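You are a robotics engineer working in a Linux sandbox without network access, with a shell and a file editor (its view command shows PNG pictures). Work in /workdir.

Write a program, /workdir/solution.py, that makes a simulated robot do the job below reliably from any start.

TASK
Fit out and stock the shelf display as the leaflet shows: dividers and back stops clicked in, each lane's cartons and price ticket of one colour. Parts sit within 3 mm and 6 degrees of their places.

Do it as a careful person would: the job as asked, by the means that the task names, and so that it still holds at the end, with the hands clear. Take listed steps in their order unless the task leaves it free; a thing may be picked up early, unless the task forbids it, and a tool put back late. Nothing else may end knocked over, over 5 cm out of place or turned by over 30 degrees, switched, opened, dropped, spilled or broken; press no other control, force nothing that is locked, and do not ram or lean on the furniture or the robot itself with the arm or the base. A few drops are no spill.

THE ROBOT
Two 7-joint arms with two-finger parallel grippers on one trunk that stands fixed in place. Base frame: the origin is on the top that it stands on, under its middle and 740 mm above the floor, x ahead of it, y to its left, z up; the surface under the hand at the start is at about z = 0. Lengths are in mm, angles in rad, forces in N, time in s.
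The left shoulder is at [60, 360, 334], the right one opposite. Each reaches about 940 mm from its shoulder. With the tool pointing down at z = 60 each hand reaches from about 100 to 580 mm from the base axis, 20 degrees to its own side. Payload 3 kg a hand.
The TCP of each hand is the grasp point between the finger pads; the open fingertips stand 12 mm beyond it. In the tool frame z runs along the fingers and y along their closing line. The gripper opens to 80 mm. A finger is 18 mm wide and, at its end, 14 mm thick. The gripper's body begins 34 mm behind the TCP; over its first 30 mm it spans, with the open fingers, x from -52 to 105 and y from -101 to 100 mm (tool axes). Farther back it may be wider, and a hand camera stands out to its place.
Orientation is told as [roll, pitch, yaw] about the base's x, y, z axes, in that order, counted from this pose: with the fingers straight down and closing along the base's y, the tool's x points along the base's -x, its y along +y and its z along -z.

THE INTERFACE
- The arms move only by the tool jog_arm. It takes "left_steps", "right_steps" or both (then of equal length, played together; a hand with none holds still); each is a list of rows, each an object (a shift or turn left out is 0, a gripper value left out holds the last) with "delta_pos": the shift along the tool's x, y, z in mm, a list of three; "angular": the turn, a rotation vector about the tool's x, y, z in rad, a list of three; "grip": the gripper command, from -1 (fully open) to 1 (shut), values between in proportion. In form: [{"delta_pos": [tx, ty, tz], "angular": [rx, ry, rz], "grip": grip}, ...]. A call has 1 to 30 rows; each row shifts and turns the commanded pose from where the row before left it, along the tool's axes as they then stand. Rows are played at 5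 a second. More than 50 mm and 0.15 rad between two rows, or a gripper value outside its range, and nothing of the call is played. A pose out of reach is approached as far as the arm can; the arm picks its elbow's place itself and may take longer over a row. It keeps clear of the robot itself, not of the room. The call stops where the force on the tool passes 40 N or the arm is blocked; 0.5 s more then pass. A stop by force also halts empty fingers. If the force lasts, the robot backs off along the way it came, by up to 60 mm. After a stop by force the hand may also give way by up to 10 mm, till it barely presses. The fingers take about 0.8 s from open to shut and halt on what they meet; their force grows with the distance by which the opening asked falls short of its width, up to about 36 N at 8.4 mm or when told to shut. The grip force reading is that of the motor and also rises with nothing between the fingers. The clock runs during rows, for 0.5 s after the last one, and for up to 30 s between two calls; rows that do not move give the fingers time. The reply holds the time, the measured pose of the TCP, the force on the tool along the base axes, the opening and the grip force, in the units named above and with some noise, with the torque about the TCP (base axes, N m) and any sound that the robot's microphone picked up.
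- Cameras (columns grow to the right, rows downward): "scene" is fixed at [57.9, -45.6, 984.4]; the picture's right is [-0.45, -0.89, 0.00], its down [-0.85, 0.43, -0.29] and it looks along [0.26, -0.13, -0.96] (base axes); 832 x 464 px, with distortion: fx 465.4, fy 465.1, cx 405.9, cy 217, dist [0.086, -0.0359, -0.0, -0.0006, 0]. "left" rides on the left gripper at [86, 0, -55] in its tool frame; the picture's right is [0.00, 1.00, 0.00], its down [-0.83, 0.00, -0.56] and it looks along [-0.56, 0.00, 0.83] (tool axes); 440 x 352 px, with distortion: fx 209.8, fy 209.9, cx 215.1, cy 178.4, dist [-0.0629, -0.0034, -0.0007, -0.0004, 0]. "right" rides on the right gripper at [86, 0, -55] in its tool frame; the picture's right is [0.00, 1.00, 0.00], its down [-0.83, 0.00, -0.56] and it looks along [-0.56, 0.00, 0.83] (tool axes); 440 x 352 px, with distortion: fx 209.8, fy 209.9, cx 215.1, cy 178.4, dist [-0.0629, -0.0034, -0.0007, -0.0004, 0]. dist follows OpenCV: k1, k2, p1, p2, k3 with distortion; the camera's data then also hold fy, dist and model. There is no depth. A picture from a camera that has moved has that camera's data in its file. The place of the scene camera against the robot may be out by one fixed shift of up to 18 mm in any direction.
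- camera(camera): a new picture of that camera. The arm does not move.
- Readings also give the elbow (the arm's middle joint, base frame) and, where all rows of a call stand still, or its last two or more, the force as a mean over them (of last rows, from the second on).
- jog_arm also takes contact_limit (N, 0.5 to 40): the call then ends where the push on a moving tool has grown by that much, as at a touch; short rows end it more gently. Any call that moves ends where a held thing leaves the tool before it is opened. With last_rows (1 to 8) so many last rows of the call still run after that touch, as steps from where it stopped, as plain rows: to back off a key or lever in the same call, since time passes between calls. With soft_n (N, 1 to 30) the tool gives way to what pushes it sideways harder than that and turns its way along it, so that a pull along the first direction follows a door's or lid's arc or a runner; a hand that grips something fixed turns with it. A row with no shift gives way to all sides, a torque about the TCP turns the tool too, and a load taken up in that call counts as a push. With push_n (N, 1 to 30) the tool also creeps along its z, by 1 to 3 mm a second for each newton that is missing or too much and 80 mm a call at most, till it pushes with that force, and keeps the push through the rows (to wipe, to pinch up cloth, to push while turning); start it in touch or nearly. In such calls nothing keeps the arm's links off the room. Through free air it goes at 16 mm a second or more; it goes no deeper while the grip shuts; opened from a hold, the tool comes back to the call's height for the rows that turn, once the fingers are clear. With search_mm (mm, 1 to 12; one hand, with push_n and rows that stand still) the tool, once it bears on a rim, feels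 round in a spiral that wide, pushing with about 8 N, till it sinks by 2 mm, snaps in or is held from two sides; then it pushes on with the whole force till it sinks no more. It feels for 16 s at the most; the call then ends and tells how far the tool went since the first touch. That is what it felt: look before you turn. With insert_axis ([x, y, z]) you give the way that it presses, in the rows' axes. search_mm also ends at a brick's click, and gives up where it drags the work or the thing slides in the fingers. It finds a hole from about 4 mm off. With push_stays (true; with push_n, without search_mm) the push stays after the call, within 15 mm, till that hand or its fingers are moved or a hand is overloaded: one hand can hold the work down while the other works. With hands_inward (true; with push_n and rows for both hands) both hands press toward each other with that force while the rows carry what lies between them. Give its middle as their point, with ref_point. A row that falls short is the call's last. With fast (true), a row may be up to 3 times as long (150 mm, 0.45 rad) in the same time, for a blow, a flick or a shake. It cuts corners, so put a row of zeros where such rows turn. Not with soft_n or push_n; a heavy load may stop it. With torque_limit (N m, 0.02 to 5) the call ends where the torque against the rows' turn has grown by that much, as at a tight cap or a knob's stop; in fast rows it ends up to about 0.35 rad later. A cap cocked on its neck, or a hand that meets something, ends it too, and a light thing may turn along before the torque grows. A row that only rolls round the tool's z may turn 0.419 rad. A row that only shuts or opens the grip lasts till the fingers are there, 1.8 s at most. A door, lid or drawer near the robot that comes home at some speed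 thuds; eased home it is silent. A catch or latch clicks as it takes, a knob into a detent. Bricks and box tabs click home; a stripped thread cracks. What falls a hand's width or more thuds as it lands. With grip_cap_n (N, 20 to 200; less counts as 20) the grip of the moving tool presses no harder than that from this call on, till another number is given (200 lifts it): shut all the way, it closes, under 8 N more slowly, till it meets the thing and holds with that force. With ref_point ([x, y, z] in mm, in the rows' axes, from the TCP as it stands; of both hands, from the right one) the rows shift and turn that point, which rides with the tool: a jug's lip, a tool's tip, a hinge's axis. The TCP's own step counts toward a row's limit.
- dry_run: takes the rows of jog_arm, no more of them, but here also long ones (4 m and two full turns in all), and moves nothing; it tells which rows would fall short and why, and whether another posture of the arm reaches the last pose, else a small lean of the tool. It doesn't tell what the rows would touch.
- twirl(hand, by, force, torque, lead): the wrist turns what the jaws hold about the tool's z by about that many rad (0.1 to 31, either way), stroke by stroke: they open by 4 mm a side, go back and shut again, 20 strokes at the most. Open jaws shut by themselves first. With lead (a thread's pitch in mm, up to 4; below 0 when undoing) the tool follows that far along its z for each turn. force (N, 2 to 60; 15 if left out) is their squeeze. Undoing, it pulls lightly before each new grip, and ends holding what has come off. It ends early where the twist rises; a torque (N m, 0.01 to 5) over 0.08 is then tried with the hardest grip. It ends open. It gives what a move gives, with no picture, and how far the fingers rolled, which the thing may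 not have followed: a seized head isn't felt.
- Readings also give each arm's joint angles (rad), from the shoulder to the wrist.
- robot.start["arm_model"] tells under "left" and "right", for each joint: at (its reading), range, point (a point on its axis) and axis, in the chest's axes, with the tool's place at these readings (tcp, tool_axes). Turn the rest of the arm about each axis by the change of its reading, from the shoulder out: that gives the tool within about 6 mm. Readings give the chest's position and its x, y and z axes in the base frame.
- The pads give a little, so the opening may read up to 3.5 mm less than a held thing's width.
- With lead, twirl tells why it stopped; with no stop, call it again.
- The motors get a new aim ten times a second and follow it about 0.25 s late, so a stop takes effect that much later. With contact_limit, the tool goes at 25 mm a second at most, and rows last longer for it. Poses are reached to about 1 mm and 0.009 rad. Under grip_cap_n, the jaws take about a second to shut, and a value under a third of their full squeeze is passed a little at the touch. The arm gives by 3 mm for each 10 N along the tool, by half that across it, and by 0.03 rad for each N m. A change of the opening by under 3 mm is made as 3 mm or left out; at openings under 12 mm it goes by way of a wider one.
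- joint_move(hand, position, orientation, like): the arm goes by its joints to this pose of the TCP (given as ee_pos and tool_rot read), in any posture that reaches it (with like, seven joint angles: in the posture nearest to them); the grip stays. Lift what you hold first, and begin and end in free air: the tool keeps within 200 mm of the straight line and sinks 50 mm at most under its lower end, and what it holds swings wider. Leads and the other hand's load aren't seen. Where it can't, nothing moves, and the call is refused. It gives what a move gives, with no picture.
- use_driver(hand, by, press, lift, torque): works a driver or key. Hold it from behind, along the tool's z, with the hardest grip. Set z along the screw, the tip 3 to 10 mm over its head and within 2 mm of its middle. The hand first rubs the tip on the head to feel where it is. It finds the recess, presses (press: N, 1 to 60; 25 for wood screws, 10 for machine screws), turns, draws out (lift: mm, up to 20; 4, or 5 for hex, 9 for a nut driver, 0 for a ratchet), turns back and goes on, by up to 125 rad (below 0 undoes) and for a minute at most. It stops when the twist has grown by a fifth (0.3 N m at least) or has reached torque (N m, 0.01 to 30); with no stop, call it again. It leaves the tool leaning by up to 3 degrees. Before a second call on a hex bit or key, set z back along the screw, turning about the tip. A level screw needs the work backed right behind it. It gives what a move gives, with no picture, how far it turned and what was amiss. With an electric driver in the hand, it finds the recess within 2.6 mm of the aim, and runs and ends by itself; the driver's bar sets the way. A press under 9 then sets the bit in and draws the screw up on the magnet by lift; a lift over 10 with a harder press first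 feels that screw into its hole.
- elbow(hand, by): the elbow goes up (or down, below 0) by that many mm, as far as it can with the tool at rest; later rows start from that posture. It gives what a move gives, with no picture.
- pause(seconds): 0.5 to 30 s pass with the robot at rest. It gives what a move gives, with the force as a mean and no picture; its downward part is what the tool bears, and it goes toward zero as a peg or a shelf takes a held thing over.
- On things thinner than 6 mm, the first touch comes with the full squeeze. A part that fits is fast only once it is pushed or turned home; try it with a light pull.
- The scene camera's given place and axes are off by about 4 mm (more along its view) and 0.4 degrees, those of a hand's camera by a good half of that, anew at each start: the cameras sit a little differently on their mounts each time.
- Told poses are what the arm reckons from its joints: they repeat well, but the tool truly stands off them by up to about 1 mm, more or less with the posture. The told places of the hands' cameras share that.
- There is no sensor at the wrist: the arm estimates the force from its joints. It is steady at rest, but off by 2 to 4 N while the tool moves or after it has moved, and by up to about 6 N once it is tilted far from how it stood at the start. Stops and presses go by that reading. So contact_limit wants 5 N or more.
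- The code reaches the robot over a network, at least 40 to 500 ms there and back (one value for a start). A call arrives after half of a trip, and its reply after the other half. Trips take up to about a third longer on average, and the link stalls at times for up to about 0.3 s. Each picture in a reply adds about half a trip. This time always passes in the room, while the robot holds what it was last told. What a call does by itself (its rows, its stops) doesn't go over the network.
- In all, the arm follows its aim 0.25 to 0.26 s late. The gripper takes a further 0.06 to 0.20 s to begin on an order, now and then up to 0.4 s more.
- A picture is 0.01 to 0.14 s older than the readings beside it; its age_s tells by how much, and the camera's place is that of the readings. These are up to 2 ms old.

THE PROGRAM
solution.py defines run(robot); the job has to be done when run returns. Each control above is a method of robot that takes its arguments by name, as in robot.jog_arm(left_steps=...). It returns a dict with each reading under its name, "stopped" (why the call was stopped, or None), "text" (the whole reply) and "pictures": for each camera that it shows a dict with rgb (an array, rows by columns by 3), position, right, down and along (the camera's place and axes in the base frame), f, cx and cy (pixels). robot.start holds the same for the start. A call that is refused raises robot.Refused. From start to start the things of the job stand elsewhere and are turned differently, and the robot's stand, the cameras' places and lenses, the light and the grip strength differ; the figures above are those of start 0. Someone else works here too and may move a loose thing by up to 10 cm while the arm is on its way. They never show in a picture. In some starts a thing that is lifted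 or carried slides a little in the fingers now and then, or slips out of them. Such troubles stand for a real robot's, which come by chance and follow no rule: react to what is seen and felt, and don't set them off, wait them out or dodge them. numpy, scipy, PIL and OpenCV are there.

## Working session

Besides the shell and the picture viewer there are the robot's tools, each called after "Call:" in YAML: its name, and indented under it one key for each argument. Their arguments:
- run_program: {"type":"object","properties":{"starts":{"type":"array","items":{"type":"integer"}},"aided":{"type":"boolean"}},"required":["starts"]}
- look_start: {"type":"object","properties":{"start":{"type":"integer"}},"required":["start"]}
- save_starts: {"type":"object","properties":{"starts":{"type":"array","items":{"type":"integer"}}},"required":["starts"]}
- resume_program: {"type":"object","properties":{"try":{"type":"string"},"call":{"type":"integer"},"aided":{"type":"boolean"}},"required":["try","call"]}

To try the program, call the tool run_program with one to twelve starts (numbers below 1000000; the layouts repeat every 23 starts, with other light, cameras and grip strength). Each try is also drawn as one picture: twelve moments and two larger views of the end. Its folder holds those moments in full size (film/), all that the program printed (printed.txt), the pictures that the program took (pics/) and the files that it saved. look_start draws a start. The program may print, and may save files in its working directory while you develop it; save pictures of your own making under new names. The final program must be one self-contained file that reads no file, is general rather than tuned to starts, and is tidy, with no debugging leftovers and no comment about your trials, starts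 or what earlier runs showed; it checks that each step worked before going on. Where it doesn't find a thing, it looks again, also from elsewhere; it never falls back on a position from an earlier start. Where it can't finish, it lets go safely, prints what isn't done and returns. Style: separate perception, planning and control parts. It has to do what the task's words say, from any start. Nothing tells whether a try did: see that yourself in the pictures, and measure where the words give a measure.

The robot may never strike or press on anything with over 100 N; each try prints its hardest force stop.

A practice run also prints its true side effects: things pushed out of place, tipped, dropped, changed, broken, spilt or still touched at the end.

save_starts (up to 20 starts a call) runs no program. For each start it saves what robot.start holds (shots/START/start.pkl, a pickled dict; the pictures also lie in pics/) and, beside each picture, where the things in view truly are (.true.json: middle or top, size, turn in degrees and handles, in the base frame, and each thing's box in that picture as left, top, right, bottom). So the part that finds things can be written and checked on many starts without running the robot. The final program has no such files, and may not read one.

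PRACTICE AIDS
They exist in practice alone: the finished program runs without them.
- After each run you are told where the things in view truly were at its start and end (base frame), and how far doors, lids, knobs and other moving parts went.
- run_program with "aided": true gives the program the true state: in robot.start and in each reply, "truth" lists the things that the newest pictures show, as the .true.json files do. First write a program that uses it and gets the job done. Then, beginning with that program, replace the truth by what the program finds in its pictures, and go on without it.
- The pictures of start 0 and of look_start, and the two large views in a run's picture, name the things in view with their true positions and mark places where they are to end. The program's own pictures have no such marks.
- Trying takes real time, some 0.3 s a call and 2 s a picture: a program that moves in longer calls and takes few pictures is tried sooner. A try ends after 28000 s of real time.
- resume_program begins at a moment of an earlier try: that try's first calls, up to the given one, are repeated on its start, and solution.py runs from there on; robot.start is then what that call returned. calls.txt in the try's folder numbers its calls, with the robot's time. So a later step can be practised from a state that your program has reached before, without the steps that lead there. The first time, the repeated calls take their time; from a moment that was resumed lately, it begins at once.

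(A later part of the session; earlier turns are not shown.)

```bash
cd /workdir && cat src/c_edges.py
```

```text
# =============================================================================
# PERCEPTION: pictures, and fitting edge models to them
# =============================================================================

# Cues say how the inside of an edge differs from its outside, as weights on log R, G, B; the fourth number says
# how much an edge counts that differs in some other way.
CUE = {"dark": (-0.33, -0.34, -0.33, 0), "light": (0.33, 0.34, 0.33, 0), "grey": (-1.0, 0.0, 1.0, 0),
       "white": (-0.3, 0.3, 0.9, 0), "shaded": (-0.3, 0.3, 0.9, 0.8), "purple": (0.5, -1.5, 1.0, 0),
       "blue": (-1.0, 0.0, 1.0, 0), "green": (-1.0, 1.4, -0.4, 0), "orange": (1.5, -1.0, -0.5, 0),
       "yellow": (0.2, 0.8, -1.0, 0)}
PROFILE_STEP = 0.5
PALM_SLOPE = 0.71  # in a hand's picture the palm begins this many focal lengths below the centre


class Edges:
    """Points on a model's edges, with the normals of the two faces that meet there.

    An edge is looked for where it is the model's outline; a crease also where it borders a face that looks up."""

    FIELDS = ("point", "along", "first", "second", "cue", "crease")

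    def __init__(self, point, along, first, second, cue, crease):
        self.point, self.along, self.first, self.second = point, along, first, second
        self.cue, self.crease = cue, crease

    @staticmethod
    def line(a, b, first, second, cue, step=2.5, crease=False, inset=1.0):
        a, b = np.array(a, float), np.array(b, float)
        length = np.linalg.norm(b - a)
        count = max(1, int(round(length / step)))
        share = (inset + (np.arange(count) + 0.5) / count * (length - 2 * inset)) / length
        same = [np.tile(np.asarray(v, float), (count, 1)) for v in (unit(b - a), unit(first), unit(second), CUE[cue])]
        return Edges(a + share[:, None] * (b - a), *same, np.full(count, crease))

    @staticmethod
    def prism(profile, half_width, cue, step=2.5):
        """A counter-clockwise (y, z) profile drawn out along x."""
        profile = np.array(profile, float)
        sides = np.roll(profile, -1, 0) - profile
        normals = unit(np.stack([0 * sides[:, 0], sides[:, 1], -sides[:, 0]], 1))
        lines = []
        for k, (corner, side, normal) in enumerate(zip(profile, sides, normals)):
            found = [([x, *corner], [x, *(corner + side)], normal, x * X) for x in (-half_width, half_width)]
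            if normals[k - 1] @ normal < 0.9 and np.cross(normals[k - 1], normal)[0] > 0:
                found.append(([-half_width, *corner], [half_width, *corner], normal, normals[k - 1]))
            lines += [Edges.line(*entry, cue, step, crease=True) for entry in found]
        return Edges.joined(lines)

    @staticmethod
    def joined(sets):
        sets = list(sets)
        return Edges(*(np.concatenate([getattr(s, key) for s in sets]) for key in Edges.FIELDS))

    def __len__(self):
        return len(self.point)

    def __add__(self, other):
        return Edges.joined([self, other])

    def __getitem__(self, which):
        return Edges(*(getattr(self, key)[which] for key in Edges.FIELDS))

    def at(self, where):
        turn = where[:3, :3].T
        return Edges(apply(where, self.point), self.along @ turn, self.first @ turn, self.second @ turn,
                     self.cue, self.crease)


def ramp(value, low, high):
    return np.clip((value - low) / (high - low), 0, 1)


# How well a pixel fits each colour: u = log(R/G), v = log(B/G), light is measured against the bench's.
WOOD = np.array([0.19, -0.30])
COLOURS = {
    "wood": lambda u, v, light: ramp(np.hypot(u - WOOD[0], v - WOOD[1]), 0.2, 0.12),
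    "blue": lambda u, v, light: ramp(v + 0.3 * u, 0.08, 0.22) * ramp(u + 0.25 * v, 0.14, 0.04),
    "purple": lambda u, v, light: ramp(v + u, 0.25, 0.45) * ramp(u, -0.02, 0.08) * ramp(v, 0.05, 0.2),
    "green": lambda u, v, light: ramp(u, 0.1, -0.12) * ramp(v, -0.1, -0.22) * ramp(v + u, -0.85, -0.7) ** (u > -0.2),
    "yellow": lambda u, v, light: ramp(v, -0.65, -0.95) * ramp(u, -0.2, -0.05) * ramp(u, 0.36, 0.26),
    "orange": lambda u, v, light: ramp(u, 0.28, 0.39) * ramp(v, -0.28, -0.4),
    "grey": lambda u, v, light: ramp(np.hypot(u + 0.06, v - 0.06), 0.3, 0.2),
    "white": lambda u, v, light: ramp(np.hypot(u, v), 0.22, 0.12) * ramp(light, 0.6, 0.95),
}


class View:
    """A hand camera's picture, with the camera's pose and how the robot stood."""

    def __init__(self, picture, hand=None, opening=FULL_OPENING, joints=None):
        self.rgb = np.ascontiguousarray(picture["rgb"])
        self.smooth = cv2.GaussianBlur(self.rgb.astype(np.float32), (0, 0), 0.6)
        left, _, right = np.linalg.svd(np.array([picture["right"], picture["down"], picture["along"]], float).T)
        self.camera = pose(picture["position"], left @ right)
        self.focal = np.array([picture["f"], picture.get("fy", picture["f"])], float)
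        self.centre = np.array([picture["cx"], picture["cy"]], float)
        self.lens = np.array(picture.get("dist", np.zeros(5)), float)
        self.hand, self.opening, self.joints, self.tool = hand, opening, joints, None
        self.depth = np.full(self.rgb.shape[:2], np.inf, np.float32)
        self._tints, self._shares, self._votes = None, {}, {}

    @property
    def eye(self):
        return self.camera[:3, 3]

    def pixels(self, points):
        """Where points appear; those behind the camera or far outside its field land outside the picture."""
        local = (np.asarray(points, float) - self.eye) @ self.camera[:3, :3]
        flat = local[..., :2] / np.maximum(local[..., 2:], 1.0)
        x, y = flat[..., 0], flat[..., 1]
        r2 = np.minimum(x * x + y * y, 2.2)
        k1, k2, p1, p2, k3 = self.lens
        tangential = np.stack([2 * p1 * x * y + p2 * (r2 + 2 * x * x), p1 * (r2 + 2 * y * y) + 2 * p2 * x * y], -1)
        radial = 1 + k1 * r2 + k2 * r2 ** 2 + k3 * r2 ** 3
        return (flat * radial[..., None] + tangential * (r2 < 2.2)[..., None]) * self.focal + self.centre

    def at_height(self, pixels, z):
        """The points at height z that the pixels show."""
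        pixels = np.asarray(pixels, float)
        flat = cv2.undistortPointsIter(((pixels - self.centre) / self.focal).reshape(-1, 1, 2), np.eye(3), self.lens,
                                       None, None, (cv2.TERM_CRITERIA_COUNT, 20, 0)).reshape(pixels.shape)
        rays = np.concatenate([flat, np.ones(flat.shape[:-1] + (1,))], -1) @ self.camera[:3, :3].T
        return self.eye + rays * (z - self.eye[2]) / np.minimum(rays[..., 2:], -1e-3)

    def paint(self, image, outline, value=1.0, origin=(0, 0)):
        """Fills the convex hull of some points in an image whose first pixel is the picture's `origin`."""
        corners = np.clip(self.pixels(outline) - origin, -3000, 3000)
        hull = cv2.convexHull(np.round(corners * 8).astype(np.int32))
        cv2.fillConvexPoly(image, hull, float(value), cv2.LINE_8, 3)

    def mount_at(self, mount):
        """Sets the camera on its tool, and notes how far it sees before the robot is in its way."""
        self.camera = self.tool @ mount
        shapes = list(finger_boxes(self.opening).grown(0.7).at(self.tool).corners())
        circle = rot_z(np.arange(12) * np.pi / 6)[:, :, 0]
        for hand in HANDS:
            beyond = SPHERE_LINK < (HAND_LINK - 1 if hand == self.hand else HAND_LINK + 1)
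            for middle, radius in zip(sphere_places(hand, self.joints[hand])[beyond], SPHERES[beyond, 3]):
                across = np.linalg.svd((middle - self.eye)[None])[2][[1, 2, 0]]
                shapes.append(middle + 1.1 * radius * circle @ across)
        self.depth[:] = np.inf
        for distance, shape in sorted(((np.linalg.norm(s.mean(0) - self.eye), s) for s in shapes), key=lambda e: -e[0]):
            if ((shape - self.eye) @ self.camera[:3, 2]).min() > 5:
                self.paint(self.depth, shape, distance)
        self.depth[int(self.centre[1] + PALM_SLOPE * self.focal[1]):] = 0

    def without(self, boxes):
        """The same view with these boxes blanked out."""
        blanked = copy.copy(self)
        blanked.depth = self.depth.copy()
        for outline in boxes.corners():
            if ((outline - self.eye) @ self.camera[:3, 2]).min() > 5:
                self.paint(blanked.depth, outline, 0.0)
        return blanked

    def shows(self, points, others=None, border=3):
        """Which points lie in the picture, hidden neither by the robot nor by the other boxes."""
        pixels = self.pixels(points)
        seen = ((pixels > border) & (pixels < np.array(self.rgb.shape[1::-1]) - 1 - border)).all(-1)
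        seen &= (points - self.eye) @ self.camera[:3, 2] > 15
        column, row = np.round(pixels[seen]).astype(int).T
        seen[seen] = np.linalg.norm(points[seen] - self.eye, axis=-1) < self.depth[row, column]
        if others is not None:
            seen[seen] = ~others.blocks(self.eye, points[seen])
        return seen

    def share(self, colour):
        """For each pixel how well it fits a colour, once the picture is balanced on the bench's wood."""
        if self._tints is None:
            log = np.log(self.smooth + 6)
            tint, light = log[..., ::2] - log[..., 1:2], self.smooth[..., 1]
            some, wood = tint[::3, ::3], WOOD
            for _ in range(3):
                near = np.linalg.norm(some - wood, axis=-1) < 0.15
                wood = (some[near].sum(0) + 300 * WOOD) / (near.sum() + 300)
            tint = tint + (WOOD - wood).astype(np.float32)
            self._tints = tint[..., 0], tint[..., 1], light / np.median(np.append(light[::3, ::3][near], 90))
        if colour not in self._shares:
            self._shares[colour] = COLOURS[colour](*self._tints).astype(np.float32)
        return self._shares[colour]

    def votes(self, colour):
        """For each pixel: 1 for the colour and for print within it, -1 for the bench, little for the rest."""
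        if colour not in self._votes:
            share, wood = cv2.morphologyEx(self.share(colour), cv2.MORPH_CLOSE, np.ones((5, 5))), self.share("wood")
            outlines, _ = cv2.findContours((share > 0.5).astype(np.uint8), cv2.RETR_EXTERNAL, cv2.CHAIN_APPROX_SIMPLE)
            share = np.maximum(share, cv2.drawContours(np.zeros_like(share), outlines, -1, 1.0, -1) * (1 - wood))
            self._votes[colour] = share - (1 - share) * (0.25 + 0.75 * wood)
        return self._votes[colour] * np.isinf(self.depth)

    def share_at(self, colour, points):
        return sampled(self.share(colour), self.pixels(points))


def sampled(image, pixels, how=cv2.INTER_LINEAR):
    grid = np.asarray(pixels, np.float32).reshape(-1, pixels.shape[-2], 2)
    found = cv2.remap(image, grid[..., 0], grid[..., 1], how, borderMode=cv2.BORDER_REPLICATE)
    return found.reshape(pixels.shape[:-1] + image.shape[2:])


class Traces:
    """How strongly a picture shows an edge across each visible point of a model, at each offset in pixels."""

    def __init__(self, view, edges, others=None, reach=6.0):
        to_eye = unit(view.eye - edges.point)
        facing = np.stack([(edges.first * to_eye).sum(1), (edges.second * to_eye).sum(1)], 1)
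        outline = (facing.max(1) > 0.03) & (facing.min(1) < 0)
        upward = np.stack([edges.first[:, 2], edges.second[:, 2]], 1)
        crease = edges.crease & (facing.min(1) >= 0) & (upward.max(1) > 0.45)
        self.index = np.nonzero(outline | crease)[0]
        self.index = self.index[view.shows(edges.point[self.index], others)]
        edges, crease = edges[self.index], crease[self.index]
        first_shown = np.where(crease, upward[self.index].argmax(1), facing[self.index].argmax(1))[:, None] == 0
        self.view, self.point = view, edges.point
        self.offsets = np.arange(-reach, reach + 1e-6, PROFILE_STEP)
        self.pixel = view.pixels(edges.point)
        along = unit(view.pixels(edges.point + 0.3 * edges.along) - self.pixel)
        self.across = along[:, ::-1] * [1, -1]
        if not len(edges):
            self.strength = self.slope = np.zeros((0, len(self.offsets)))
            return
        shown = np.where(first_shown, edges.first, edges.second)
        other = np.where(first_shown, edges.second, edges.first)
        inward = unit(shown * (shown * other).sum(1, keepdims=True) - other)
        side = ((view.pixels(edges.point + 0.3 * inward) - self.pixel) * self.across).sum(1)
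        self.across *= np.where(side > 0, -1.0, 1.0)[:, None]

        wide = np.arange(-reach - 1.5, reach + 1.5 + 1e-6, PROFILE_STEP)
        line = self.pixel[:, None] + wide[None, :, None] * self.across[:, None]
        profile = sum(sampled(view.smooth, line + k * along[:, None], cv2.INTER_CUBIC) for k in (-1.2, 0, 1.2)) / 3
        self.slope = np.linalg.norm(profile[:, 4:-2] - profile[:, 2:-4], axis=-1)
        contrast = self.slope / (np.linalg.norm(profile[:, 3:-3], axis=-1) + 40)
        log = np.log(np.maximum(profile, 0) + 12)
        agrees = ((log[:, :-6] - log[:, 6:]) * edges.cue[:, None, :3]).sum(-1)
        same_hue = crease & (np.abs(edges.cue[:, :3].sum(1)) < 0.1)
        gate = np.clip(agrees / 0.14, np.maximum(0.5 * same_hue, edges.cue[:, 3])[:, None], 1)
        self.strength = gate * contrast ** 2 / (contrast ** 2 + 0.05 ** 2)

    def __len__(self):
        return len(self.index)

    def nearest(self, spread):
        """Offset and strength of the best edge near each point."""
        slope, rows = self.slope, np.arange(len(self))
        peak = np.zeros(slope.shape, bool)
        peak[:, 1:-1] = (slope[:, 1:-1] >= slope[:, :-2]) & (slope[:, 1:-1] > slope[:, 2:])
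        merit = peak * self.strength * np.sqrt(slope) * np.exp(-0.5 * (self.offsets / spread) ** 2)
        k = np.clip(merit.argmax(1), 1, slope.shape[1] - 2)
        low, middle, high = slope[rows, k - 1], slope[rows, k], slope[rows, k + 1]
        nudge = np.clip(0.5 * (low - high) / np.minimum(low - 2 * middle + high, -1e-6), -0.5, 0.5)
        return self.offsets[k] + nudge * PROFILE_STEP, self.strength[rows, k] * peak[rows, k]

    def merit(self, offsets):
        """The summed strength for each row of offsets."""
        blurred = cv2.GaussianBlur(self.strength, (7, 1), 1.5) if len(self) else self.strength
        column = np.clip(np.round((offsets - self.offsets[0]) / PROFILE_STEP).astype(int) + 1, 0, len(self.offsets) + 1)
        return np.pad(blurred, ((0, 0), (1, 1)))[np.arange(len(self)), column].sum(-1)

    def matched(self, tolerance=1.0):
        offset, strength = self.nearest(tolerance)
        return strength * np.exp(-0.5 * (offset / tolerance) ** 2)

    def sensitivity(self, pivot):
        """Pixels across the edge for each mm of shift and each rad of turn about the pivot: shape (points, 6)."""
        shift = np.stack([((self.view.pixels(self.point + 0.1 * axis) - self.pixel) * self.across).sum(1) / 0.1
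                          for axis in np.eye(3)], 1)
        return np.hstack([shift, np.cross(self.point - pivot, shift)])


def robust_weights(offset, strength, spread):
    return strength / (1 + (offset / (0.6 * spread)) ** 2) ** 2


def moved(where, change, pivot=None):
    """The pose after a shift and a turn (six numbers, base axes) about a pivot."""
    pivot = where[:3, 3] if pivot is None else pivot
    return pose(pivot + change[:3]) @ pose(turn=rot_of(change[3:])) @ pose(-pivot) @ where


FLAT_MOVES = np.eye(6)[[0, 1, 5]]
LEVEL_MOVES = np.eye(6)[[0, 1, 5, 2]]
ALL_MOVES = np.eye(6)[[0, 1, 5, 2, 3, 4]]


@dataclass
class Fit:
    """A fitted pose, the share of the model's edges that the pictures bear out, and how many were in view."""
    pose: np.ndarray
    match: float
    seen: int


def fit(edges, body, guess, views, doubt, moves=FLAT_MOVES, others=Boxes(), pivot=None):
    """Moves a model till its edges lie on the pictures'; `doubt` is how far the guess may be off along each move."""
    doubt, amount = np.array(doubt, float), np.zeros(len(moves))
    pivot = apply(guess, edges.point.mean(0)) if pivot is None else pivot
    views = [view for view in views if view.shows(apply(guess, edges.point[::7])).any()]

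    def traced(reach):
        where = moved(guess, amount @ moves, pivot)
        placed, blocking = edges.at(where), others + body.at(where)
        for view in views:
            traces = Traces(view, placed, blocking, reach(view))
            yield traces, traces.sensitivity(pivot + (amount @ moves)[:3]) @ moves.T

    if not views:
        return Fit(guess, 0.0, 0)
    found = list(traced(lambda view: np.ceil(3 + 1.5 * doubt[0] * view.focal[0] / np.linalg.norm(pivot - view.eye))))
    slopes = np.vstack([slope for _, slope in found] + [np.zeros(len(moves))])
    steps = np.clip(np.ceil(doubt * np.percentile(np.abs(slopes), 80, axis=0) / 1.5), 1, 9).astype(int)
    trials = grid_of(*[np.linspace(-1, 1, 2 * n + 1) if k < 3 else [0.0] for k, n in enumerate(steps)])
    merit = sum(traces.merit((trials * doubt) @ slope.T) for traces, slope in found)
    amount = trials[(merit * (1 - 0.06 * (trials ** 2).sum(1))).argmax()] * doubt
    for spread in (2.5, 1.8, 1.2, 1.0):
        square, pull = np.diag(4 / doubt ** 2), -4 * amount / doubt ** 2
        for traces, slope in traced(lambda view: 5):
            offset, strength = traces.nearest(spread)
            weight = robust_weights(offset, strength, spread)
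            square, pull = square + slope.T @ (slope * weight[:, None]), pull + slope.T @ (weight * offset)
        amount += np.linalg.solve(square, pull)
    matched = np.concatenate([traces.matched() for traces, _ in traced(lambda view: 3)])
    return Fit(moved(guess, amount @ moves, pivot), matched.sum() / max(len(matched), 10), len(matched))
```

```bash
cd /workdir && sed -n 135,192p src/e_finding.py; sed -n '/^class Boxes/,$p' src/a_geometry.py | grep -E "def |\"\"\""; grep -E "^def " src/a_geometry.py
```

```text
    vote = np.pad(vote, pad)
    for (_, _, width, height, area), centre in zip(stats[1:], centres[1:]):
        trials, reach = [], min(int(max(width, height) / 2) + 2, 90)
        for rest in rests if area > 40 else ():
            middle = apply(rest, kind.middle)[2]
            floor = floor_at(view.at_height(centre, middle))
            if floor is None:
                continue
            x, y, _ = view.at_height(centre, floor + middle)
            for yaw in np.arange(0, 2 * np.pi / len(kind.likenesses), min(0.262, 8 / kind.size[:2].max())):
                shape, origin = silhouette(view, kind.boxes.at(flat_pose(x, y, yaw, floor) @ rest))
                if area < 0.3 * shape.sum():
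                    continue
                rim = 0.7 * (cv2.dilate(shape, np.ones((7, 7), np.uint8)) - shape)
                (left, top), (right, bottom) = origin + pad - reach, origin + pad + reach + shape.shape[::-1]
                score = cv2.matchTemplate(vote[top:bottom, left:right], shape - rim, cv2.TM_CCORR)
                _, best, _, shift = cv2.minMaxLoc(score / (shape.sum() + rim.sum()))
                spot = view.at_height(centre + shift - reach, floor + middle)
                trials.append((best, flat_pose(*spot[:2], yaw, floor) @ rest))
        found += distinct([trial for trial in trials if trial[0] > 0.4], kind, 12, 0.5)[:3]
    return found


def distinct(rated, kind, distance, angle):
    """The best of the rated poses, leaving out those near a better one."""
    kept = []
    for score, where in sorted(rated, key=lambda entry: -entry[0]):
        if all(np.any(np.array(misplacement(kind, where, other)) > (distance, angle)) for _, other in kept):
            kept.append((score, where))
    return kept


def misplacement(kind, a, b):
    """Distance between the middles of two poses of a part, and the least angle between them."""
    cosine = max((np.trace(a[:3, :3].T @ (b @ like)[:3, :3]) - 1) / 2 for like in kind.likenesses)
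    return np.linalg.norm(apply(a, kind.middle) - apply(b, kind.middle)), np.arccos(np.clip(cosine, -1, 1))


def agreement(views, kind, colour, where, others):
    """How well the pictures' colours bear out a part at a pose: from -1 to 1."""
    points, areas = apply(where, kind.skin[0]), kind.skin[1] @ where[:3, :3].T
    total = weight = 0.0
    for view in views:
        rays = view.eye - points
        sizes = (areas * rays).sum(1) / np.linalg.norm(rays, axis=1) ** 3
        seen = sizes > 0
        seen[seen] = view.shows(points[seen], others + kind.boxes.at(where))
        if seen.any():
            votes = sampled(view.votes(colour), view.pixels(points[seen]))
            total, weight = total + votes @ sizes[seen], weight + np.maximum(np.abs(votes), 0.4) @ sizes[seen]
    return total / max(weight, 1e-3)


def find_loose(views, kind, colour, rests, floor_at, others):
    """Scores and poses of the parts of one kind and colour that the pictures show, the surest first."""
    rough = [entry for view in views for entry in rough_poses(view, kind, colour, rests, floor_at)]
    rated = []
    for _, guess in distinct(rough, kind, 9, 0.3)[:24]:
    """A set of oriented boxes."""
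    def __init__(self, middle=(), half=(), axes=None):
    def spanning(*spans):
        """Boxes along the axes, each given as (x0, x1, y0, y1, z0, z1)."""
    def joined(sets):
    def __len__(self):
    def __add__(self, other):
    def __getitem__(self, which):
    def at(self, where):
    def grown(self, by):
    def corners(self):
    def skin(self, step):
        """Points spread over the boxes' faces, and for each its outward normal times the area that it stands for."""
    def distance(self, points):
        """Signed distance of each point from each box: shape (..., boxes)."""
    def gap(self, other):
        """Least gap between two sets along their separating axes; below 0 where they overlap."""
    def blocks(self, eye, points, slack=0.5):
        """Which of the points are hidden from the eye by a box."""
def _plane_turn(angle, i, j):
def rot_x(angle):
def rot_y(angle):
def rot_z(angle):
def rot_of(vector):
def rotvec_of(turn):
def axial(turn):
def pose(place=(0, 0, 0), turn=None):
def flat_pose(x, y, yaw, z=0.0):
def inverse(a):
def shifted(a, shift):
def apply(a, points):
def yaw_of(a):
def is_upright(a):
def wrap(angle):
def unit(vector):
def apart(a, b):
def between(a, b, share):
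def spaced(poses, step):
def grid_of(*values):
```

```bash
cd /workdir && sed -n 192,200p src/e_finding.py; cat > /tmp/w2.py <<'EOF'
exec(open('/workdir/dev/load.py').read())
ims=[]
for run,a,b,xy in (((25,8),653,670,(110,-177,17)),((25,12),763,771,(441,-206,20)),((25,12),700,707,(130,-464,40))):
    R=Run(run)
    for c in R.calls(a,b)[:3]:
        v=R.view(c); p=v.pixels(np.array(xy,float))
        ims.append(draw(v,sc=3,crop=(p[0]-55,p[0]+55,p[1]-55,p[1]+55),gain=1.1,text=c))
    print([t for t in R.by[max(R.by)]['truth'] if 'carton' in t['name']][:1],[t['tilt'] for t in R.by[max(R.by)]['truth'] if 'carton' in t['name']])
save(ims,5)
EOF
python3 /tmp/w2.py
```

```text
    for _, guess in distinct(rough, kind, 9, 0.3)[:24]:
        if agreement(views, kind, colour, guess, others) > 0.2:
            found = fit(kind.edges[colour], kind.boxes, guess, views, (8, 8, 8 / kind.size[:2].max()), others=others)
            rated.append((found.match * agreement(views, kind, colour, found.pose, others), found.pose))
    kept = []
    for score, where in sorted(rated, key=lambda entry: -entry[0]):
        if kind.boxes.at(where).gap(Boxes.joined(kind.boxes.at(other) for _, other in kept)) > -2:
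            kept.append((score, where))
    return kept
[{'name': 'descaler carton', 'centre': [345.0, -143.0, 47.0], 'size': [50.0, 34.0, 80.0], 'yaw': 93.0, 'tilt': 0, 'foot_top_z': [7.0, 87.0]}] [0, 0, 0, 0, 0, 0]
[{'name': 'descaler carton', 'centre': [130.0, -465.0, 40.0], 'size': [50.0, 34.0, 80.0], 'yaw': 74.0, 'tilt': 0, 'foot_top_z': [0.0, 80.0]}] [0, 0, 0, 90, 0, 0]
[{'name': 'descaler carton', 'centre': [130.0, -465.0, 40.0], 'size': [50.0, 34.0, 80.0], 'yaw': 74.0, 'tilt': 0, 'foot_top_z': [0.0, 80.0]}] [0, 0, 0, 90, 0, 0]
```

View /tmp/v.png

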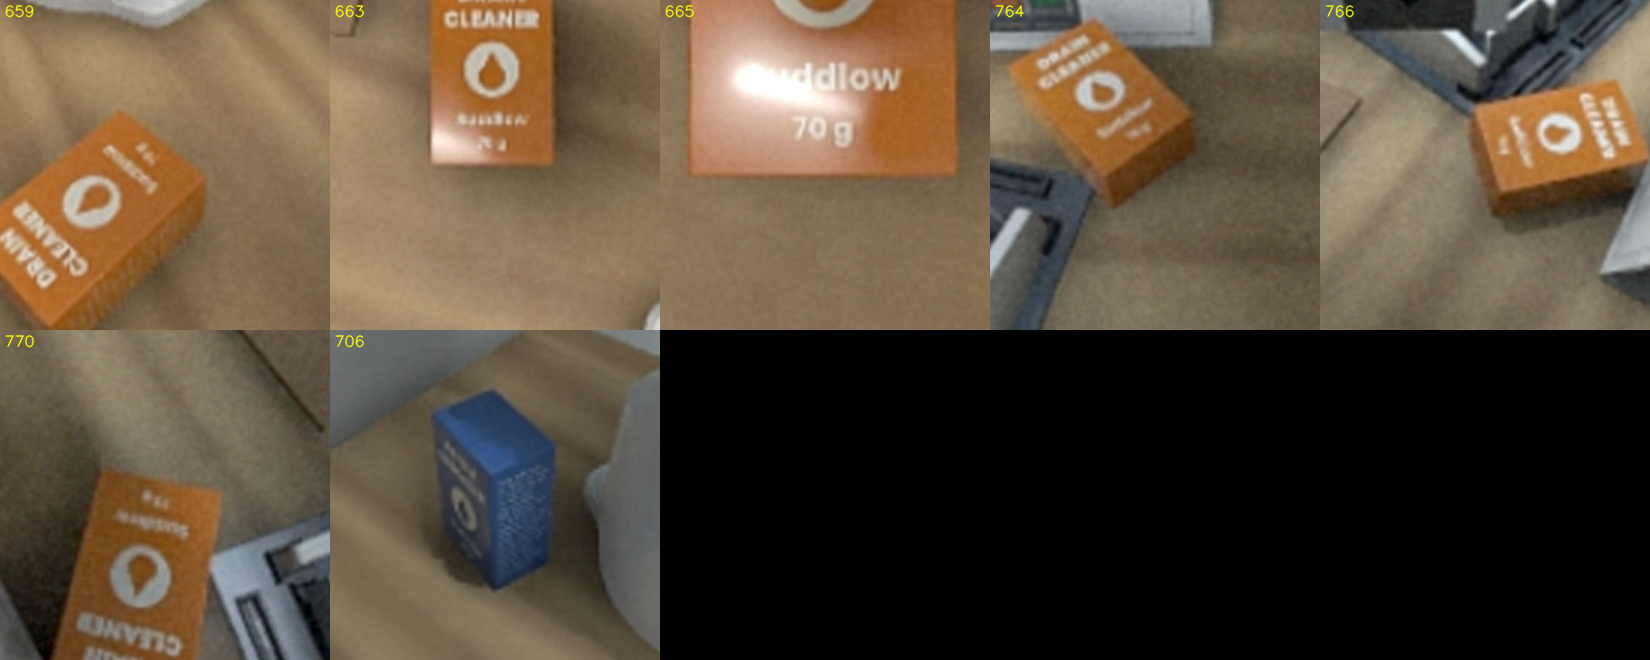

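```bash
cd /workdir && cat > /tmp/w3.py <<'EOF'
exec(open('/workdir/dev/load.py').read())
def face(v,part,side,sc=4):
    w,d,h=part.kind.size
    xs=np.linspace(-w/2,w/2,int(w*sc))*-side; zs=np.linspace(h,0,int(h*sc))
    P_=apply(part.pose,np.stack(np.broadcast_arrays(xs[None],side*d/2,zs[:,None]),-1))
    return P_
ims=[]
R=Run((25,18)); W=R.place(0 if 0 in R.st else min(R.st))
for kind,sc,until in ((CARTON,2.5,340),(TICKET,5,560),(FENCE,4,260),(HEADER,1.6,660)):
  for part in [p for p in W.parts if p.kind is kind][:(6 if kind is CARTON else 3 if kind is TICKET else 1)][::2 if kind is CARTON else 1]:
    for side in (-1,1):
        Pn=face(None,part,side,sc); best=(0,None)
        for c in R.calls(0,until):
            x=R.by[c]; eye=np.array(x['position']); ray=eye-part.middle(); s=(ray@part.pose[:3,1])*side/np.linalg.norm(ray)**2
            if s>best[0]:
                v=R.view(c)
                if v.shows(Pn[::9,::9].reshape(-1,3),W.things([part])).mean()>.7: best=(s,v)
        if best[1]: ims.append(np.clip(sampled(best[1].rgb,best[1].pixels(Pn),cv2.INTER_CUBIC)*1.4,0,255).astype(np.uint8))
        else: ims.append(np.zeros((50,50,3),np.uint8))
save(ims[:12],6); save(ims[12:],4,'/tmp/v2.png')
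a=cv2.imread('/tmp/v.png');b=cv2.imread('/tmp/v2.png'); save([a[:,:,::-1],b[:,:,::-1]],1)
EOF
python3 /tmp/w3.py
```

```text
(no output)
```

View /tmp/v.png

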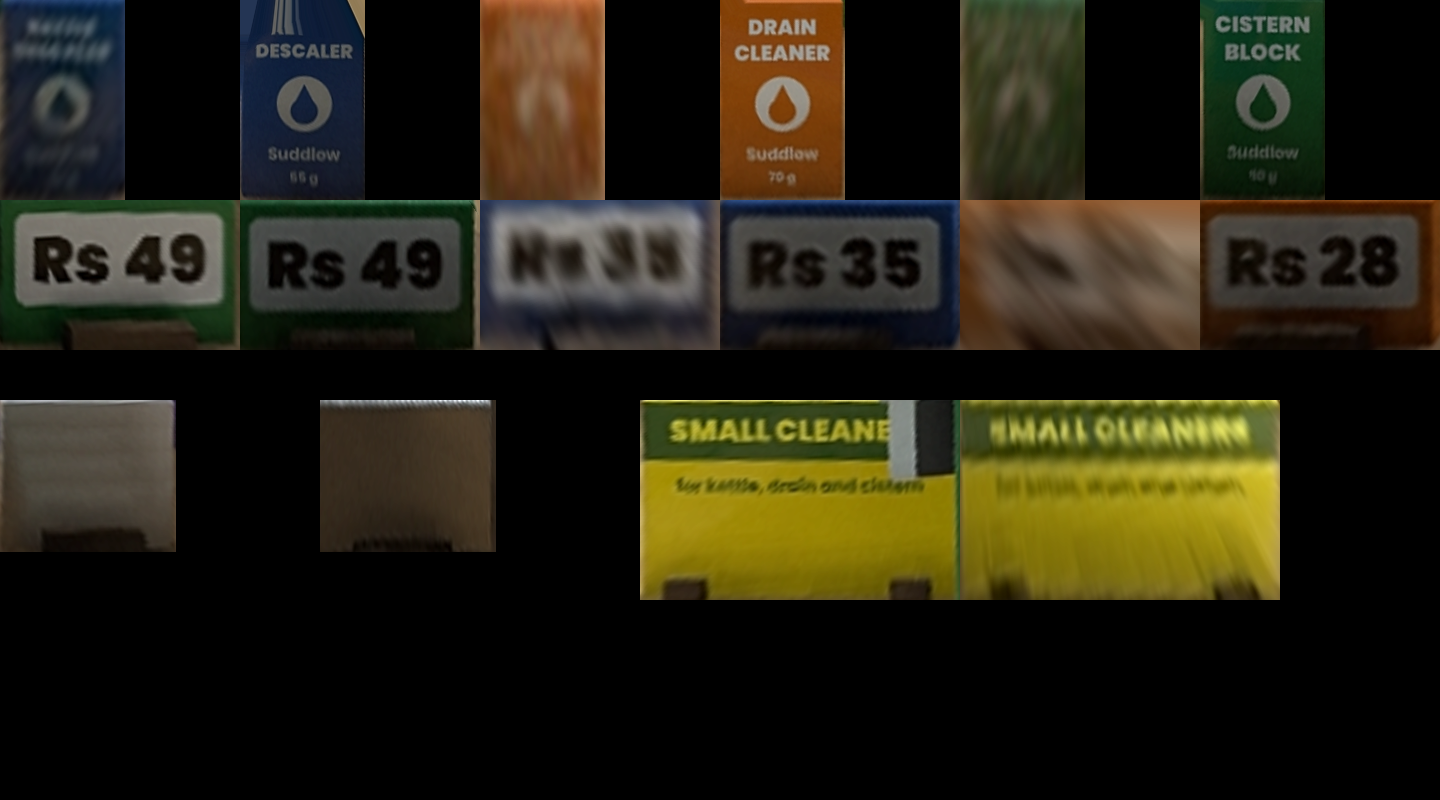

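```bash
cd /workdir && for s in 7 12 15 19 22; do echo "== $s"; grep -B1 -E "SURPRISE" runs/025_start$s/trace.txt | grep -v "^--" | sed -E 's/ +/ /g; s/\[ /[/g; s/ \]/]/g; s/\. / /g' | cut -c1-150; done; for s in 6 17 19 11; do echo "== $s"; grep -B2 -E "not seen" runs/025_start$s/trace.txt | grep -v "^--" | sed -E 's/ +/ /g; s/\[ /[/g; s/ \]/]/g; s/\. / /g' | cut -c1-150 | head -3; done
```

```text
== 7
 345 649.4 base [0.1 0.4 -0.3 0 0 -0.] m0.76 n903
 345 649.4 SURPRISE [[150.0, -134.0, 30.0]]
 372 700.4 base [0.2 0.2 -0.5 0 0 0.] m0.75 n908
 372 700.4 SURPRISE [[150.0, -134.0, 30.0]]
== 12
 439 975.3 base [0.4 0.4 -0.2 0 0 0.] m0.67 n498
 439 975.3 SURPRISE [[456.0, -207.0, 30.0]]
 468 1038.3 base [-0.1 0.2 -0.1 0 0 0.] m0.69 n529
 468 1038.3 SURPRISE [[459.0, -208.0, 30.0]]
== 15
 327 605.8 base [-0.1 0.2 0.3 0 0 0.] m0.68 n551
 327 605.8 SURPRISE [[386.0, -188.0, 30.0]]
 347 647.1 base [-0 0 0 0 0 0.] m0.66 n562
 347 647.1 SURPRISE [[384.0, -185.0, 30.0]]
== 19
 574 1024.6 held [-0 -0 -0 0 0 -0.] [0.01, 0.01, 0.0, 0.01] | true [15.7 9.4 -0.2] dyaw -13 tilt 0/0
 574 1024.6 SURPRISE [[510.0, 44.0, 30.0]]
 596 1069.3 held [-0 -0.1 -0.1 0 0 -0.] [0.02, 0.01, 0.01, 0.04] | true [18 -0.5 0.2] dyaw -12 tilt 0/0
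 596 1069.3 SURPRISE [[498.0, -1.0, 30.0]]
 860 1537.6 base [0 0 0 0 0 0.] m0.00 n2
 860 1537.6 SURPRISE [[299.0, -279.0, 30.0]]
== 22
 363 680.7 base [-0.2 -0.6 0.7 0 0 -0.] m0.71 n721
 363 680.7 SURPRISE [[175.0, 14.0, 30.0]]
 462 870.5 base [-0 -0.3 0.6 0 0 -0.1] m0.72 n718
 462 870.5 SURPRISE [[172.0, 12.0, 30.0]]
 477 906.9 base [-0.2 -0.5 0.6 0 0 -0.1] m0.71 n716
 477 906.9 SURPRISE [[173.0, 11.0, 30.0]]
== 6
 441 861.8 locate2 orange carton [303.1 -139.4] [0 0 0 0 0 -0.1] m0.61 n100 t0.7 v1 | true [-0.1 -0.6 0.] dyaw -0 tilt 0/0
 441 861.8 locate5F orange carton [303.1 -139.4] [-2.4 0.4 3.2 0.3 0.5 -0.1] m0.81 n100 t0.7 v1 | true [-0.2 -2.7 -3.2] dyaw -0 tilt 0/1
 441 861.8 SETBACK the orange carton is not seen to stand as it was put
== 17
 467 828.1 locate2 orange carton [350.3 -301.6] [0.3 -0.6 0 0 0 0.8] m0.59 n92 t0.7 v1 | true [-0 -0.1 0.] dyaw -1 tilt 0/0
 467 828.1 locate5F orange carton [350.3 -301.6] [-2.6 -0.6 3 -0.2 0.4 -0.] m0.80 n90 t0.7 v1 | true [-2.6 0.4 -3.] dyaw 0 tilt 0/0
 467 828.1 SETBACK the orange carton is not seen to stand as it was put
== 19
 628 1128.2 locate2 blue carton [460 -2.] [0.1 0 0 0 0 0.] m0.01 n66 t-0.0 v1 | true [18.9 -1.1 0.] dyaw -12 tilt 0/0
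 628 1128.2 locate5F blue carton [460 -2.] [0.2 -0 0.2 -0.7 1.7 -7.5] m0.03 n66 t0.0 v1 | true [18.2 -2.3 -0.2] dyaw -4 tilt 0/2
 628 1128.2 SETBACK the blue carton is not seen to stand as it was put
== 11
 254 475.4 locate5 back stop [338.5 -473.3] [-0.6 0.3 0 0 0 -0.5] m0.48 n202 t1.0 v1 
 256 481.9 locate3 back stop [338.8 -472.7] [-0.2 0.5 0 0 0 -2.4] m0.11 n201 t-0.9 v1 
 256 481.9 SETBACK the back stop is not seen where it was
```

```bash
cd /workdir && cat > /tmp/w4.py <<'EOF'
exec(open('/workdir/dev/load.py').read())
ims=[]
for s,c,xy in ((7,345,(150,-134)),(12,439,(456,-207)),(15,327,(386,-188)),(19,574,(510,44)),(19,860,(299,-279)),(22,363,(175,14))):
    R=Run((25,s)); v=R.view(c); W=R.place(c); p=v.pixels(np.array([*xy,30.]))
    im=np.ascontiguousarray(np.clip(v.rgb*1.3,0,255).astype(np.uint8))
    for q in W.parts:
        if q.kind in(CARTON,STOP):
            for o in q.boxes().corners():
                if ((o-v.eye)@v.camera[:3,2]).min()>5: cv2.polylines(im,[cv2.convexHull(v.pixels(o).astype(np.int32))],True,(255,255,0),1)
    cv2.circle(im,tuple(p.astype(int)),6,(255,0,255),2); im=np.ascontiguousarray(im[::-1,::-1]); cv2.putText(im,f'{s}/{c}',(4,16),0,.5,(255,255,0),1); ims.append(im)
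save(ims,3)
EOF
python3 /tmp/w4.py; dev/tx.sh 25 19 548 600 "PRINT\|divider\|stop\|fence" | head -22
```

```text
 548 979.5 ins [-0.3 0.1 -0.1] [-2 -0.5 0.3] row 3 (right hand): touch 
 552 983.6 locate2 orange carton [301.9 -140.3] [0.6 -0 0 0 0 -0.1] m0.77 n108 t0.7 v1 | true [0.2 0.9 0.] dyaw -0 tilt 0/0
 552 983.6 locate5F orange carton [301.9 -140.3] [-1 -0 1.9 -0 0.5 -0.3] m0.84 n106 t0.7 v1 | true [0.2 -0.3 -1.9] dyaw -0 tilt 0/0
 554 987.6 CARRY blue carton [100 -503.4 0 127.4 0.] -> [460 -2 0 45 0.] rest cost 13.5
 take right c2.7 w34 o70.3 tip[-7 -5 58.] lean50 n2 h140 q[-1 -0.6 0.3 2.9 -0.2 1.6 -0.4]
 leave right c1.3 w34 o70.3 tip[-7 -5 58.] lean50 n2 h140 q[0.3 -0 0.4 2.5 1.6 0.6 1.]
 559 998.3 locate5 blue carton [100 -503.4] [0.1 -0.6 0 0 0 -2.1] m0.81 n66 t1.0 v1 | true [-0.4 -0 0.] dyaw -0 tilt 0/0
 559 998.3 locate5 blue carton [100 -503.4] [0.1 -0.6 0 0 0 -2.1] m0.81 n66 t1.0 v1 | true [-0.4 -0 0.] dyaw -0 tilt 0/0
 561 1004.7 locate3 blue carton [100.4 -503.] [0 -0.4 0 0 0 0.] m0.84 n66 t1.0 v1 | true [-0.7 -0.2 0.] dyaw -0 tilt 0/0
 561 1004.7 locate3 blue carton [100.4 -503.] [-0 -0.3 0 0 0 -0.] m0.81 n132 t1.0 v2 | true [-0.6 -0.2 0.] dyaw -0 tilt 0/0
 566 1011.9 shut 35.6 20.6 [-2 -1 2.6] 
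 574 1024.6 held [-0 -0 -0 0 0 -0.] [0.01, 0.01, 0.0, 0.01] | true [15.7 9.4 -0.2] dyaw -13 tilt 0/0
 574 1024.6 SURPRISE [[510.0, 44.0, 30.0]]
 574 1024.6 SETBACK something has moved
 574 1024.6 LOOK AGAIN [510 44 30.] []
 584 1043.2 base [-0.1 -0.2 0.4 0 0 -0.2] m0.63 n2737
 584 1043.2 rack [-0.6 0.1 0.2 0 0 -0.4] m0.67 n289
 584 1043.2 tray [-0.1 -0.3 0.1 0 0 0.] m0.64 n67
 584 1043.2 locate6 header [323.2 98.5] [0.4 -0.3 0 0 0 -0.3] m0.67 n289 t0.9 v3 | true [1.3 0.8 0.5] dyaw 1 tilt 0/0
 584 1043.2 locate6 green carton [430 88.] [0.1 -0.7 0 0 0 -0.4] m0.71 n456 t0.9 v3 | true [0.5 0.4 0.] dyaw 0 tilt 0/0
 584 1043.2 RELEAVE [460 -2 0 45 0.] right c3.6 w34 o70.3 tip[-5 -10 58.] lean50 n2 h140 q[-1 0.8 1.5 2.5 -2.3 0.4 -1.6]
 593 1060.2 held [0 -0 0 -0 -0 -0.] [0.02, 0.02, 0.01, 0.05] | true [18.4 -0.5 0.1] dyaw -12 tilt 0/0
```

View /tmp/v.png

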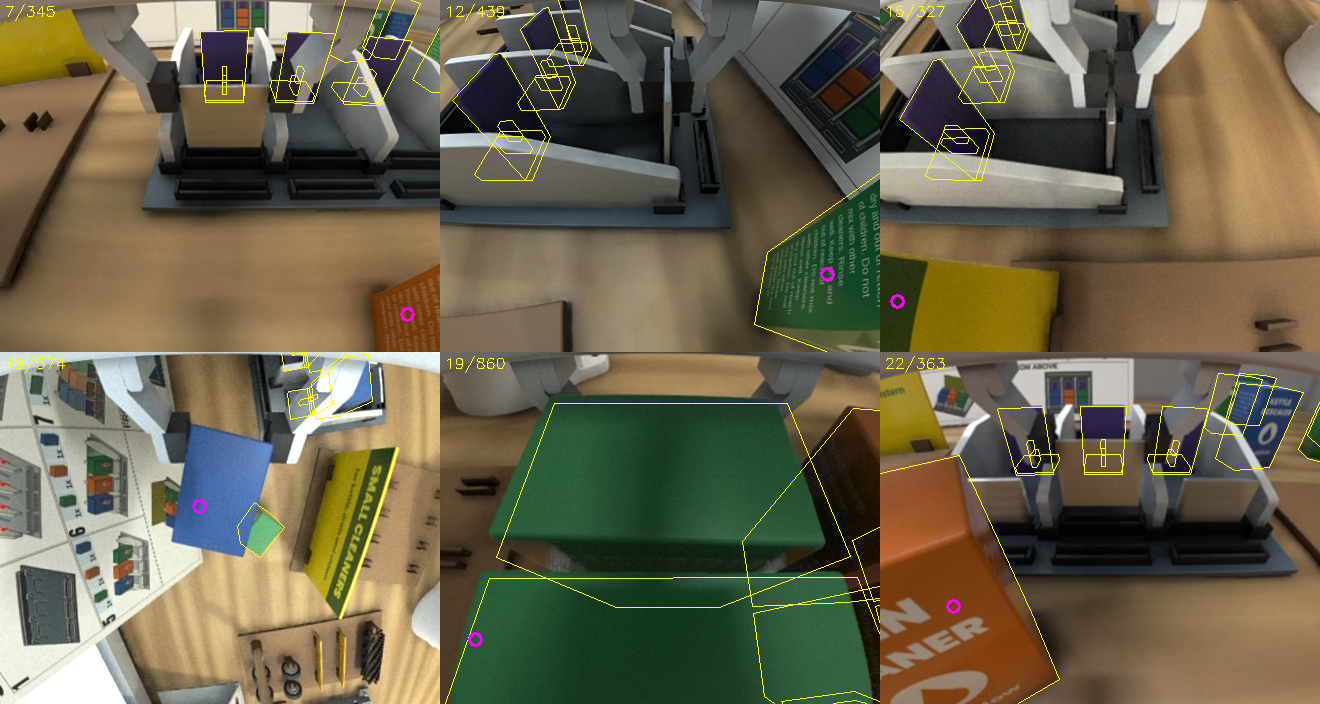

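```bash
cd /workdir && python3 - <<'EOF'
exec(open('/workdir/dev/sub.py').read())
sub('e_zwatch.py','''        rest = view.without(Boxes.joined(part.boxes() for part in place.parts).grown(6.0))
        fixtures = (LEAFLET_BOXES.at(place.leaflet) + BASE_BULK.at(place.base) + TRUNK + FOOT_ROOM).grown(15.0)
''','''        known = Boxes.joined(part.boxes() for part in place.parts).grown(6.0)
        rest = view.without(known)
        known += (LEAFLET_BOXES.at(place.leaflet) + BASE_BULK.at(place.base) + TRUNK + FOOT_ROOM).grown(15.0)
''','not fixtures.blocks(','not known.blocks(')
EOF
cat > /tmp/w5.py <<'EOF'
exec(open('/workdir/dev/load.py').read())
ALL=GRASPS[CARTON]
for n in range(23):
    W=layout(n)
    for p in W.parts:
        if p.kind is CARTON:
            r=min(np.linalg.norm((p.pose[:3,3]-SHOULDER[h])[:2]) for h in HANDS)
            if r<185:
                V=W.without([q for q in W.parts if q is not p and q.kind is not HEADER])
                GRASPS[CARTON]=[g for g in ALL if g.firm]; a=best_access(Station(V,p,p.pose),True)
                h=min(HANDS,key=lambda h:np.linalg.norm((p.pose[:3,3]-SHOULDER[h])[:2])); d=p.pose[:3,3]-SHOULDER[h]
                print(n,P(p.pose),'r %.0f rel yaw %.0f'%(r,(np.degrees(yaw_of(p.pose)-np.arctan2(d[1],d[0]))+90)%180-90),a and (a.hand,round(a.cost,1),a.grasp.width,apply(a.grasp.tool,(0,0,12)).round(),round(np.degrees(np.arccos(-a.grasp.tool[2,2])))),flush=True)
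EOF
OMP_NUM_THREADS=1 python3 /tmp/w5.py; cat dev/feas.py
```

```text
2 [ 103.7 -233.    -0.    89.6    0. ] r 134 rel yaw 19 ('left', np.float64(1.9), 34, array([ 0.,  0., 62.]), 30)
6 [  78.4 -533.1    0.    36.3    0. ] r 174 rel yaw -60 None
8 [  80.  -202.7    0.    99.7    0. ] r 159 rel yaw 17 ('left', np.float64(2.5), 34, array([ 0.,  0., 62.]), 30)
10 [  80.7 -512.6    0.    52.2    0. ] r 154 rel yaw -46 ('right', np.float64(1.0), 50, array([ 0.,  0., 54.]), 60)
12 [ 148.8 -442.     0.   132.     0. ] r 121 rel yaw -5 None
19 [ 100.6 -503.1    0.   130.4    0. ] r 149 rel yaw 25 None
19 [ 128.7 -194.1    0.   139.7    0. ] r 180 rel yaw 72 ('left', np.float64(1.7), 50, array([ 0.,  0., 54.]), 8)
exec(open('/workdir/dev/load.py').read())
def lean(a): return round(float(np.degrees(np.arccos(min(1,-a.tools[-1][2,2])))))
def fl(a): return ('F' if abs(a.joints[0][4])>1.7 else '')+('*' if len(a.tools)>2 else '')+('_' if a.height<100 else '')+(f"<{lean(a)}" if lean(a) else '')
def desc(c): return c.source.part.kind.name[0]+f"{c.take.cost+c.leave.cost+c.take.grasp.cost:.0f}"+c.take.hand[0]+(c.leave.hand[0] if c.handover else '')+fl(c.take)+'/'+fl(c.leave)
def do(c):
    p=c.source.part; p.pose=c.target.where; p.seat=c.target.seat
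if __name__=='__main__':
  for n in ([int(a) for a in sys.argv[2:]] or list(range(23)))[int(sys.argv[1])::2]:
    W=layout(n); out=[]; t=time.time(); N=0
    for k,step in enumerate(STEPS):
        while d:=next_drag(W):
            if not d.slide: out.append('[clear '+desc(d)+']'); do(d); continue
            d=(d,d.slide); b=d[0].source.board; T=W.boards[b]; out.append(f"DRAG{k} {b.name} {crampedness(W,b,T):.0f}>{crampedness(W,b,d[1][-1]):.0f} {(d[1][-1]-T)[:2,3].round()} {np.degrees(apart(T,d[1][-1])[1]):.0f}"); W.move(b,d[1][-1])
        for _ in range(12):
            seats=[s for s in step if not any(p.seat is s for p in W.parts)]
            if not seats: break
            c=next_carry(W,seats)
            if not c and (d:=next_drag(W,True)) and d.slide:
                b=d.source.board; out.append(f"STUCKDRAG {b.name} {(d.slide[-1]-W.boards[b])[:2,3].round()}"); W.move(b,d.slide[-1]); continue
            if not c:
                out.append('FAIL '+seats[0].kind.name+str([s.pose[0,3] for s in seats])); W=filled(W,seats); break
            if not c.target.seat: out.append('['+desc(c)+']')
            elif c.cost>5.5: out.append(desc(c))
            do(c); N+=1
    print(n,f'{time.time()-t:.0f}s N{N}',' '.join(out),flush=True)
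```

```bash
cd /workdir && cat > /tmp/w6.py <<'EOF'
exec(open('/workdir/dev/load.py').read()); exec(open('/workdir/dev/why.py').read())
for n,xy in ((6,(78,-533)),(12,(149,-442)),(19,(100,-503)),(12,(130,-464))):
    W=layout(n); p=near(W,xy,CARTON)
    if xy==(130,-464): p.pose=flat_pose(130,-464,np.radians(73.7))
    V=W.without([q for q in W.parts if q is not p and q.kind is not HEADER]); s=Station(V,p,p.pose); print('==',n,xy)
    for skew in range(-90,90,10):
        row=[]
        for lean in (-70,-60,-50,-40,-30,30,40,50,60,70):
            best=None
            for depth,z in itertools.product((16,12,8,4,0,-4,-8),(50,58,66)):
                for closing in (Y,-Y):
                    along=rot_y(np.radians(lean))@-Z; axes=np.column_stack([np.cross(closing,along),closing,along])
                    T=pose(turn=rot_z(np.radians(skew)))@pose(np.array([depth*np.sign(along[0]),0,z])-12*along,axes)
                    if PALM.at(T).gap(CARTON.boxes)<2: continue
                    span=2*np.abs(CARTON.boxes.at(inverse(T)).corners()[...,1]).max()
                    g=Grasp(T,34,span,0,False); c=s.least_cost('right',g,True)
                    if c<7: best=(depth,z,round(c,1)); break
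                if best: break
            if best: row.append(f'{lean}:{best[0]},{best[1]},c{best[2]}')
        if row: print(skew,' '.join(row),flush=True)
EOF
OMP_NUM_THREADS=1 python3 /tmp/w6.py; grep -A1 "CARRY.*carton.*rest" runs/025_start6/trace.txt | cut -c1-120; dev/tx.sh 25 6 0 800 | grep -A12 "CARRY.*carton.*rest" | grep -E "shut|held"
```

```text
== 6 (78, -533)
-70 30:-8,50,c4.0 40:16,58,c3.9
-60 40:4,50,c3.6 50:12,66,c3.3 60:12,66,c2.9
-50 50:-8,50,c2.4 60:0,50,c1.9
== 12 (149, -442)
30 -60:0,50,c2.8 -50:0,50,c3.4 -40:-4,50,c3.7
40 -60:-8,50,c1.1
== 19 (100, -503)
-10 -30:-4,58,c4.8
0 -40:16,58,c4.2 -30:-8,50,c3.6
10 -50:16,66,c3.4 -40:16,66,c3.1
20 -60:12,66,c2.6 -50:16,66,c2.6 -40:8,58,c3.0
30 -60:8,66,c2.0 -50:0,50,c2.0 -40:-8,50,c2.9
== 12 (130, -464)
 454  884.1 CARRY blue carton [  80.4 -534.8    0.    36.5    0. ] -> [160.  -2.   0.  90.   0.] rest  cost 14.7
      take right c2.7 w34 o74.5 tip[ 0.  0. 56.] lean60 n3 h140 q[-0.5 -0.4 -0.2  2.8 -0.5  1.6  0.1]
 468 921.8 shut 58.1 18.5 [1.4 -1.5 2.2] 
 476 935.6 held [-0.1 0 0.2 -0.2 -0.1 0.1] [0.78, 0.8, 0.7, 0.26] | true [-0.9 -0.6 0.5] dyaw -0 tilt 0/0
 478 942.6 held [0 0.1 0.1 -0 0 0.] [0.76, 0.79, 0.65, 0.21] | true [-0.5 -0.4 0.9] dyaw 1 tilt 0/0
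```

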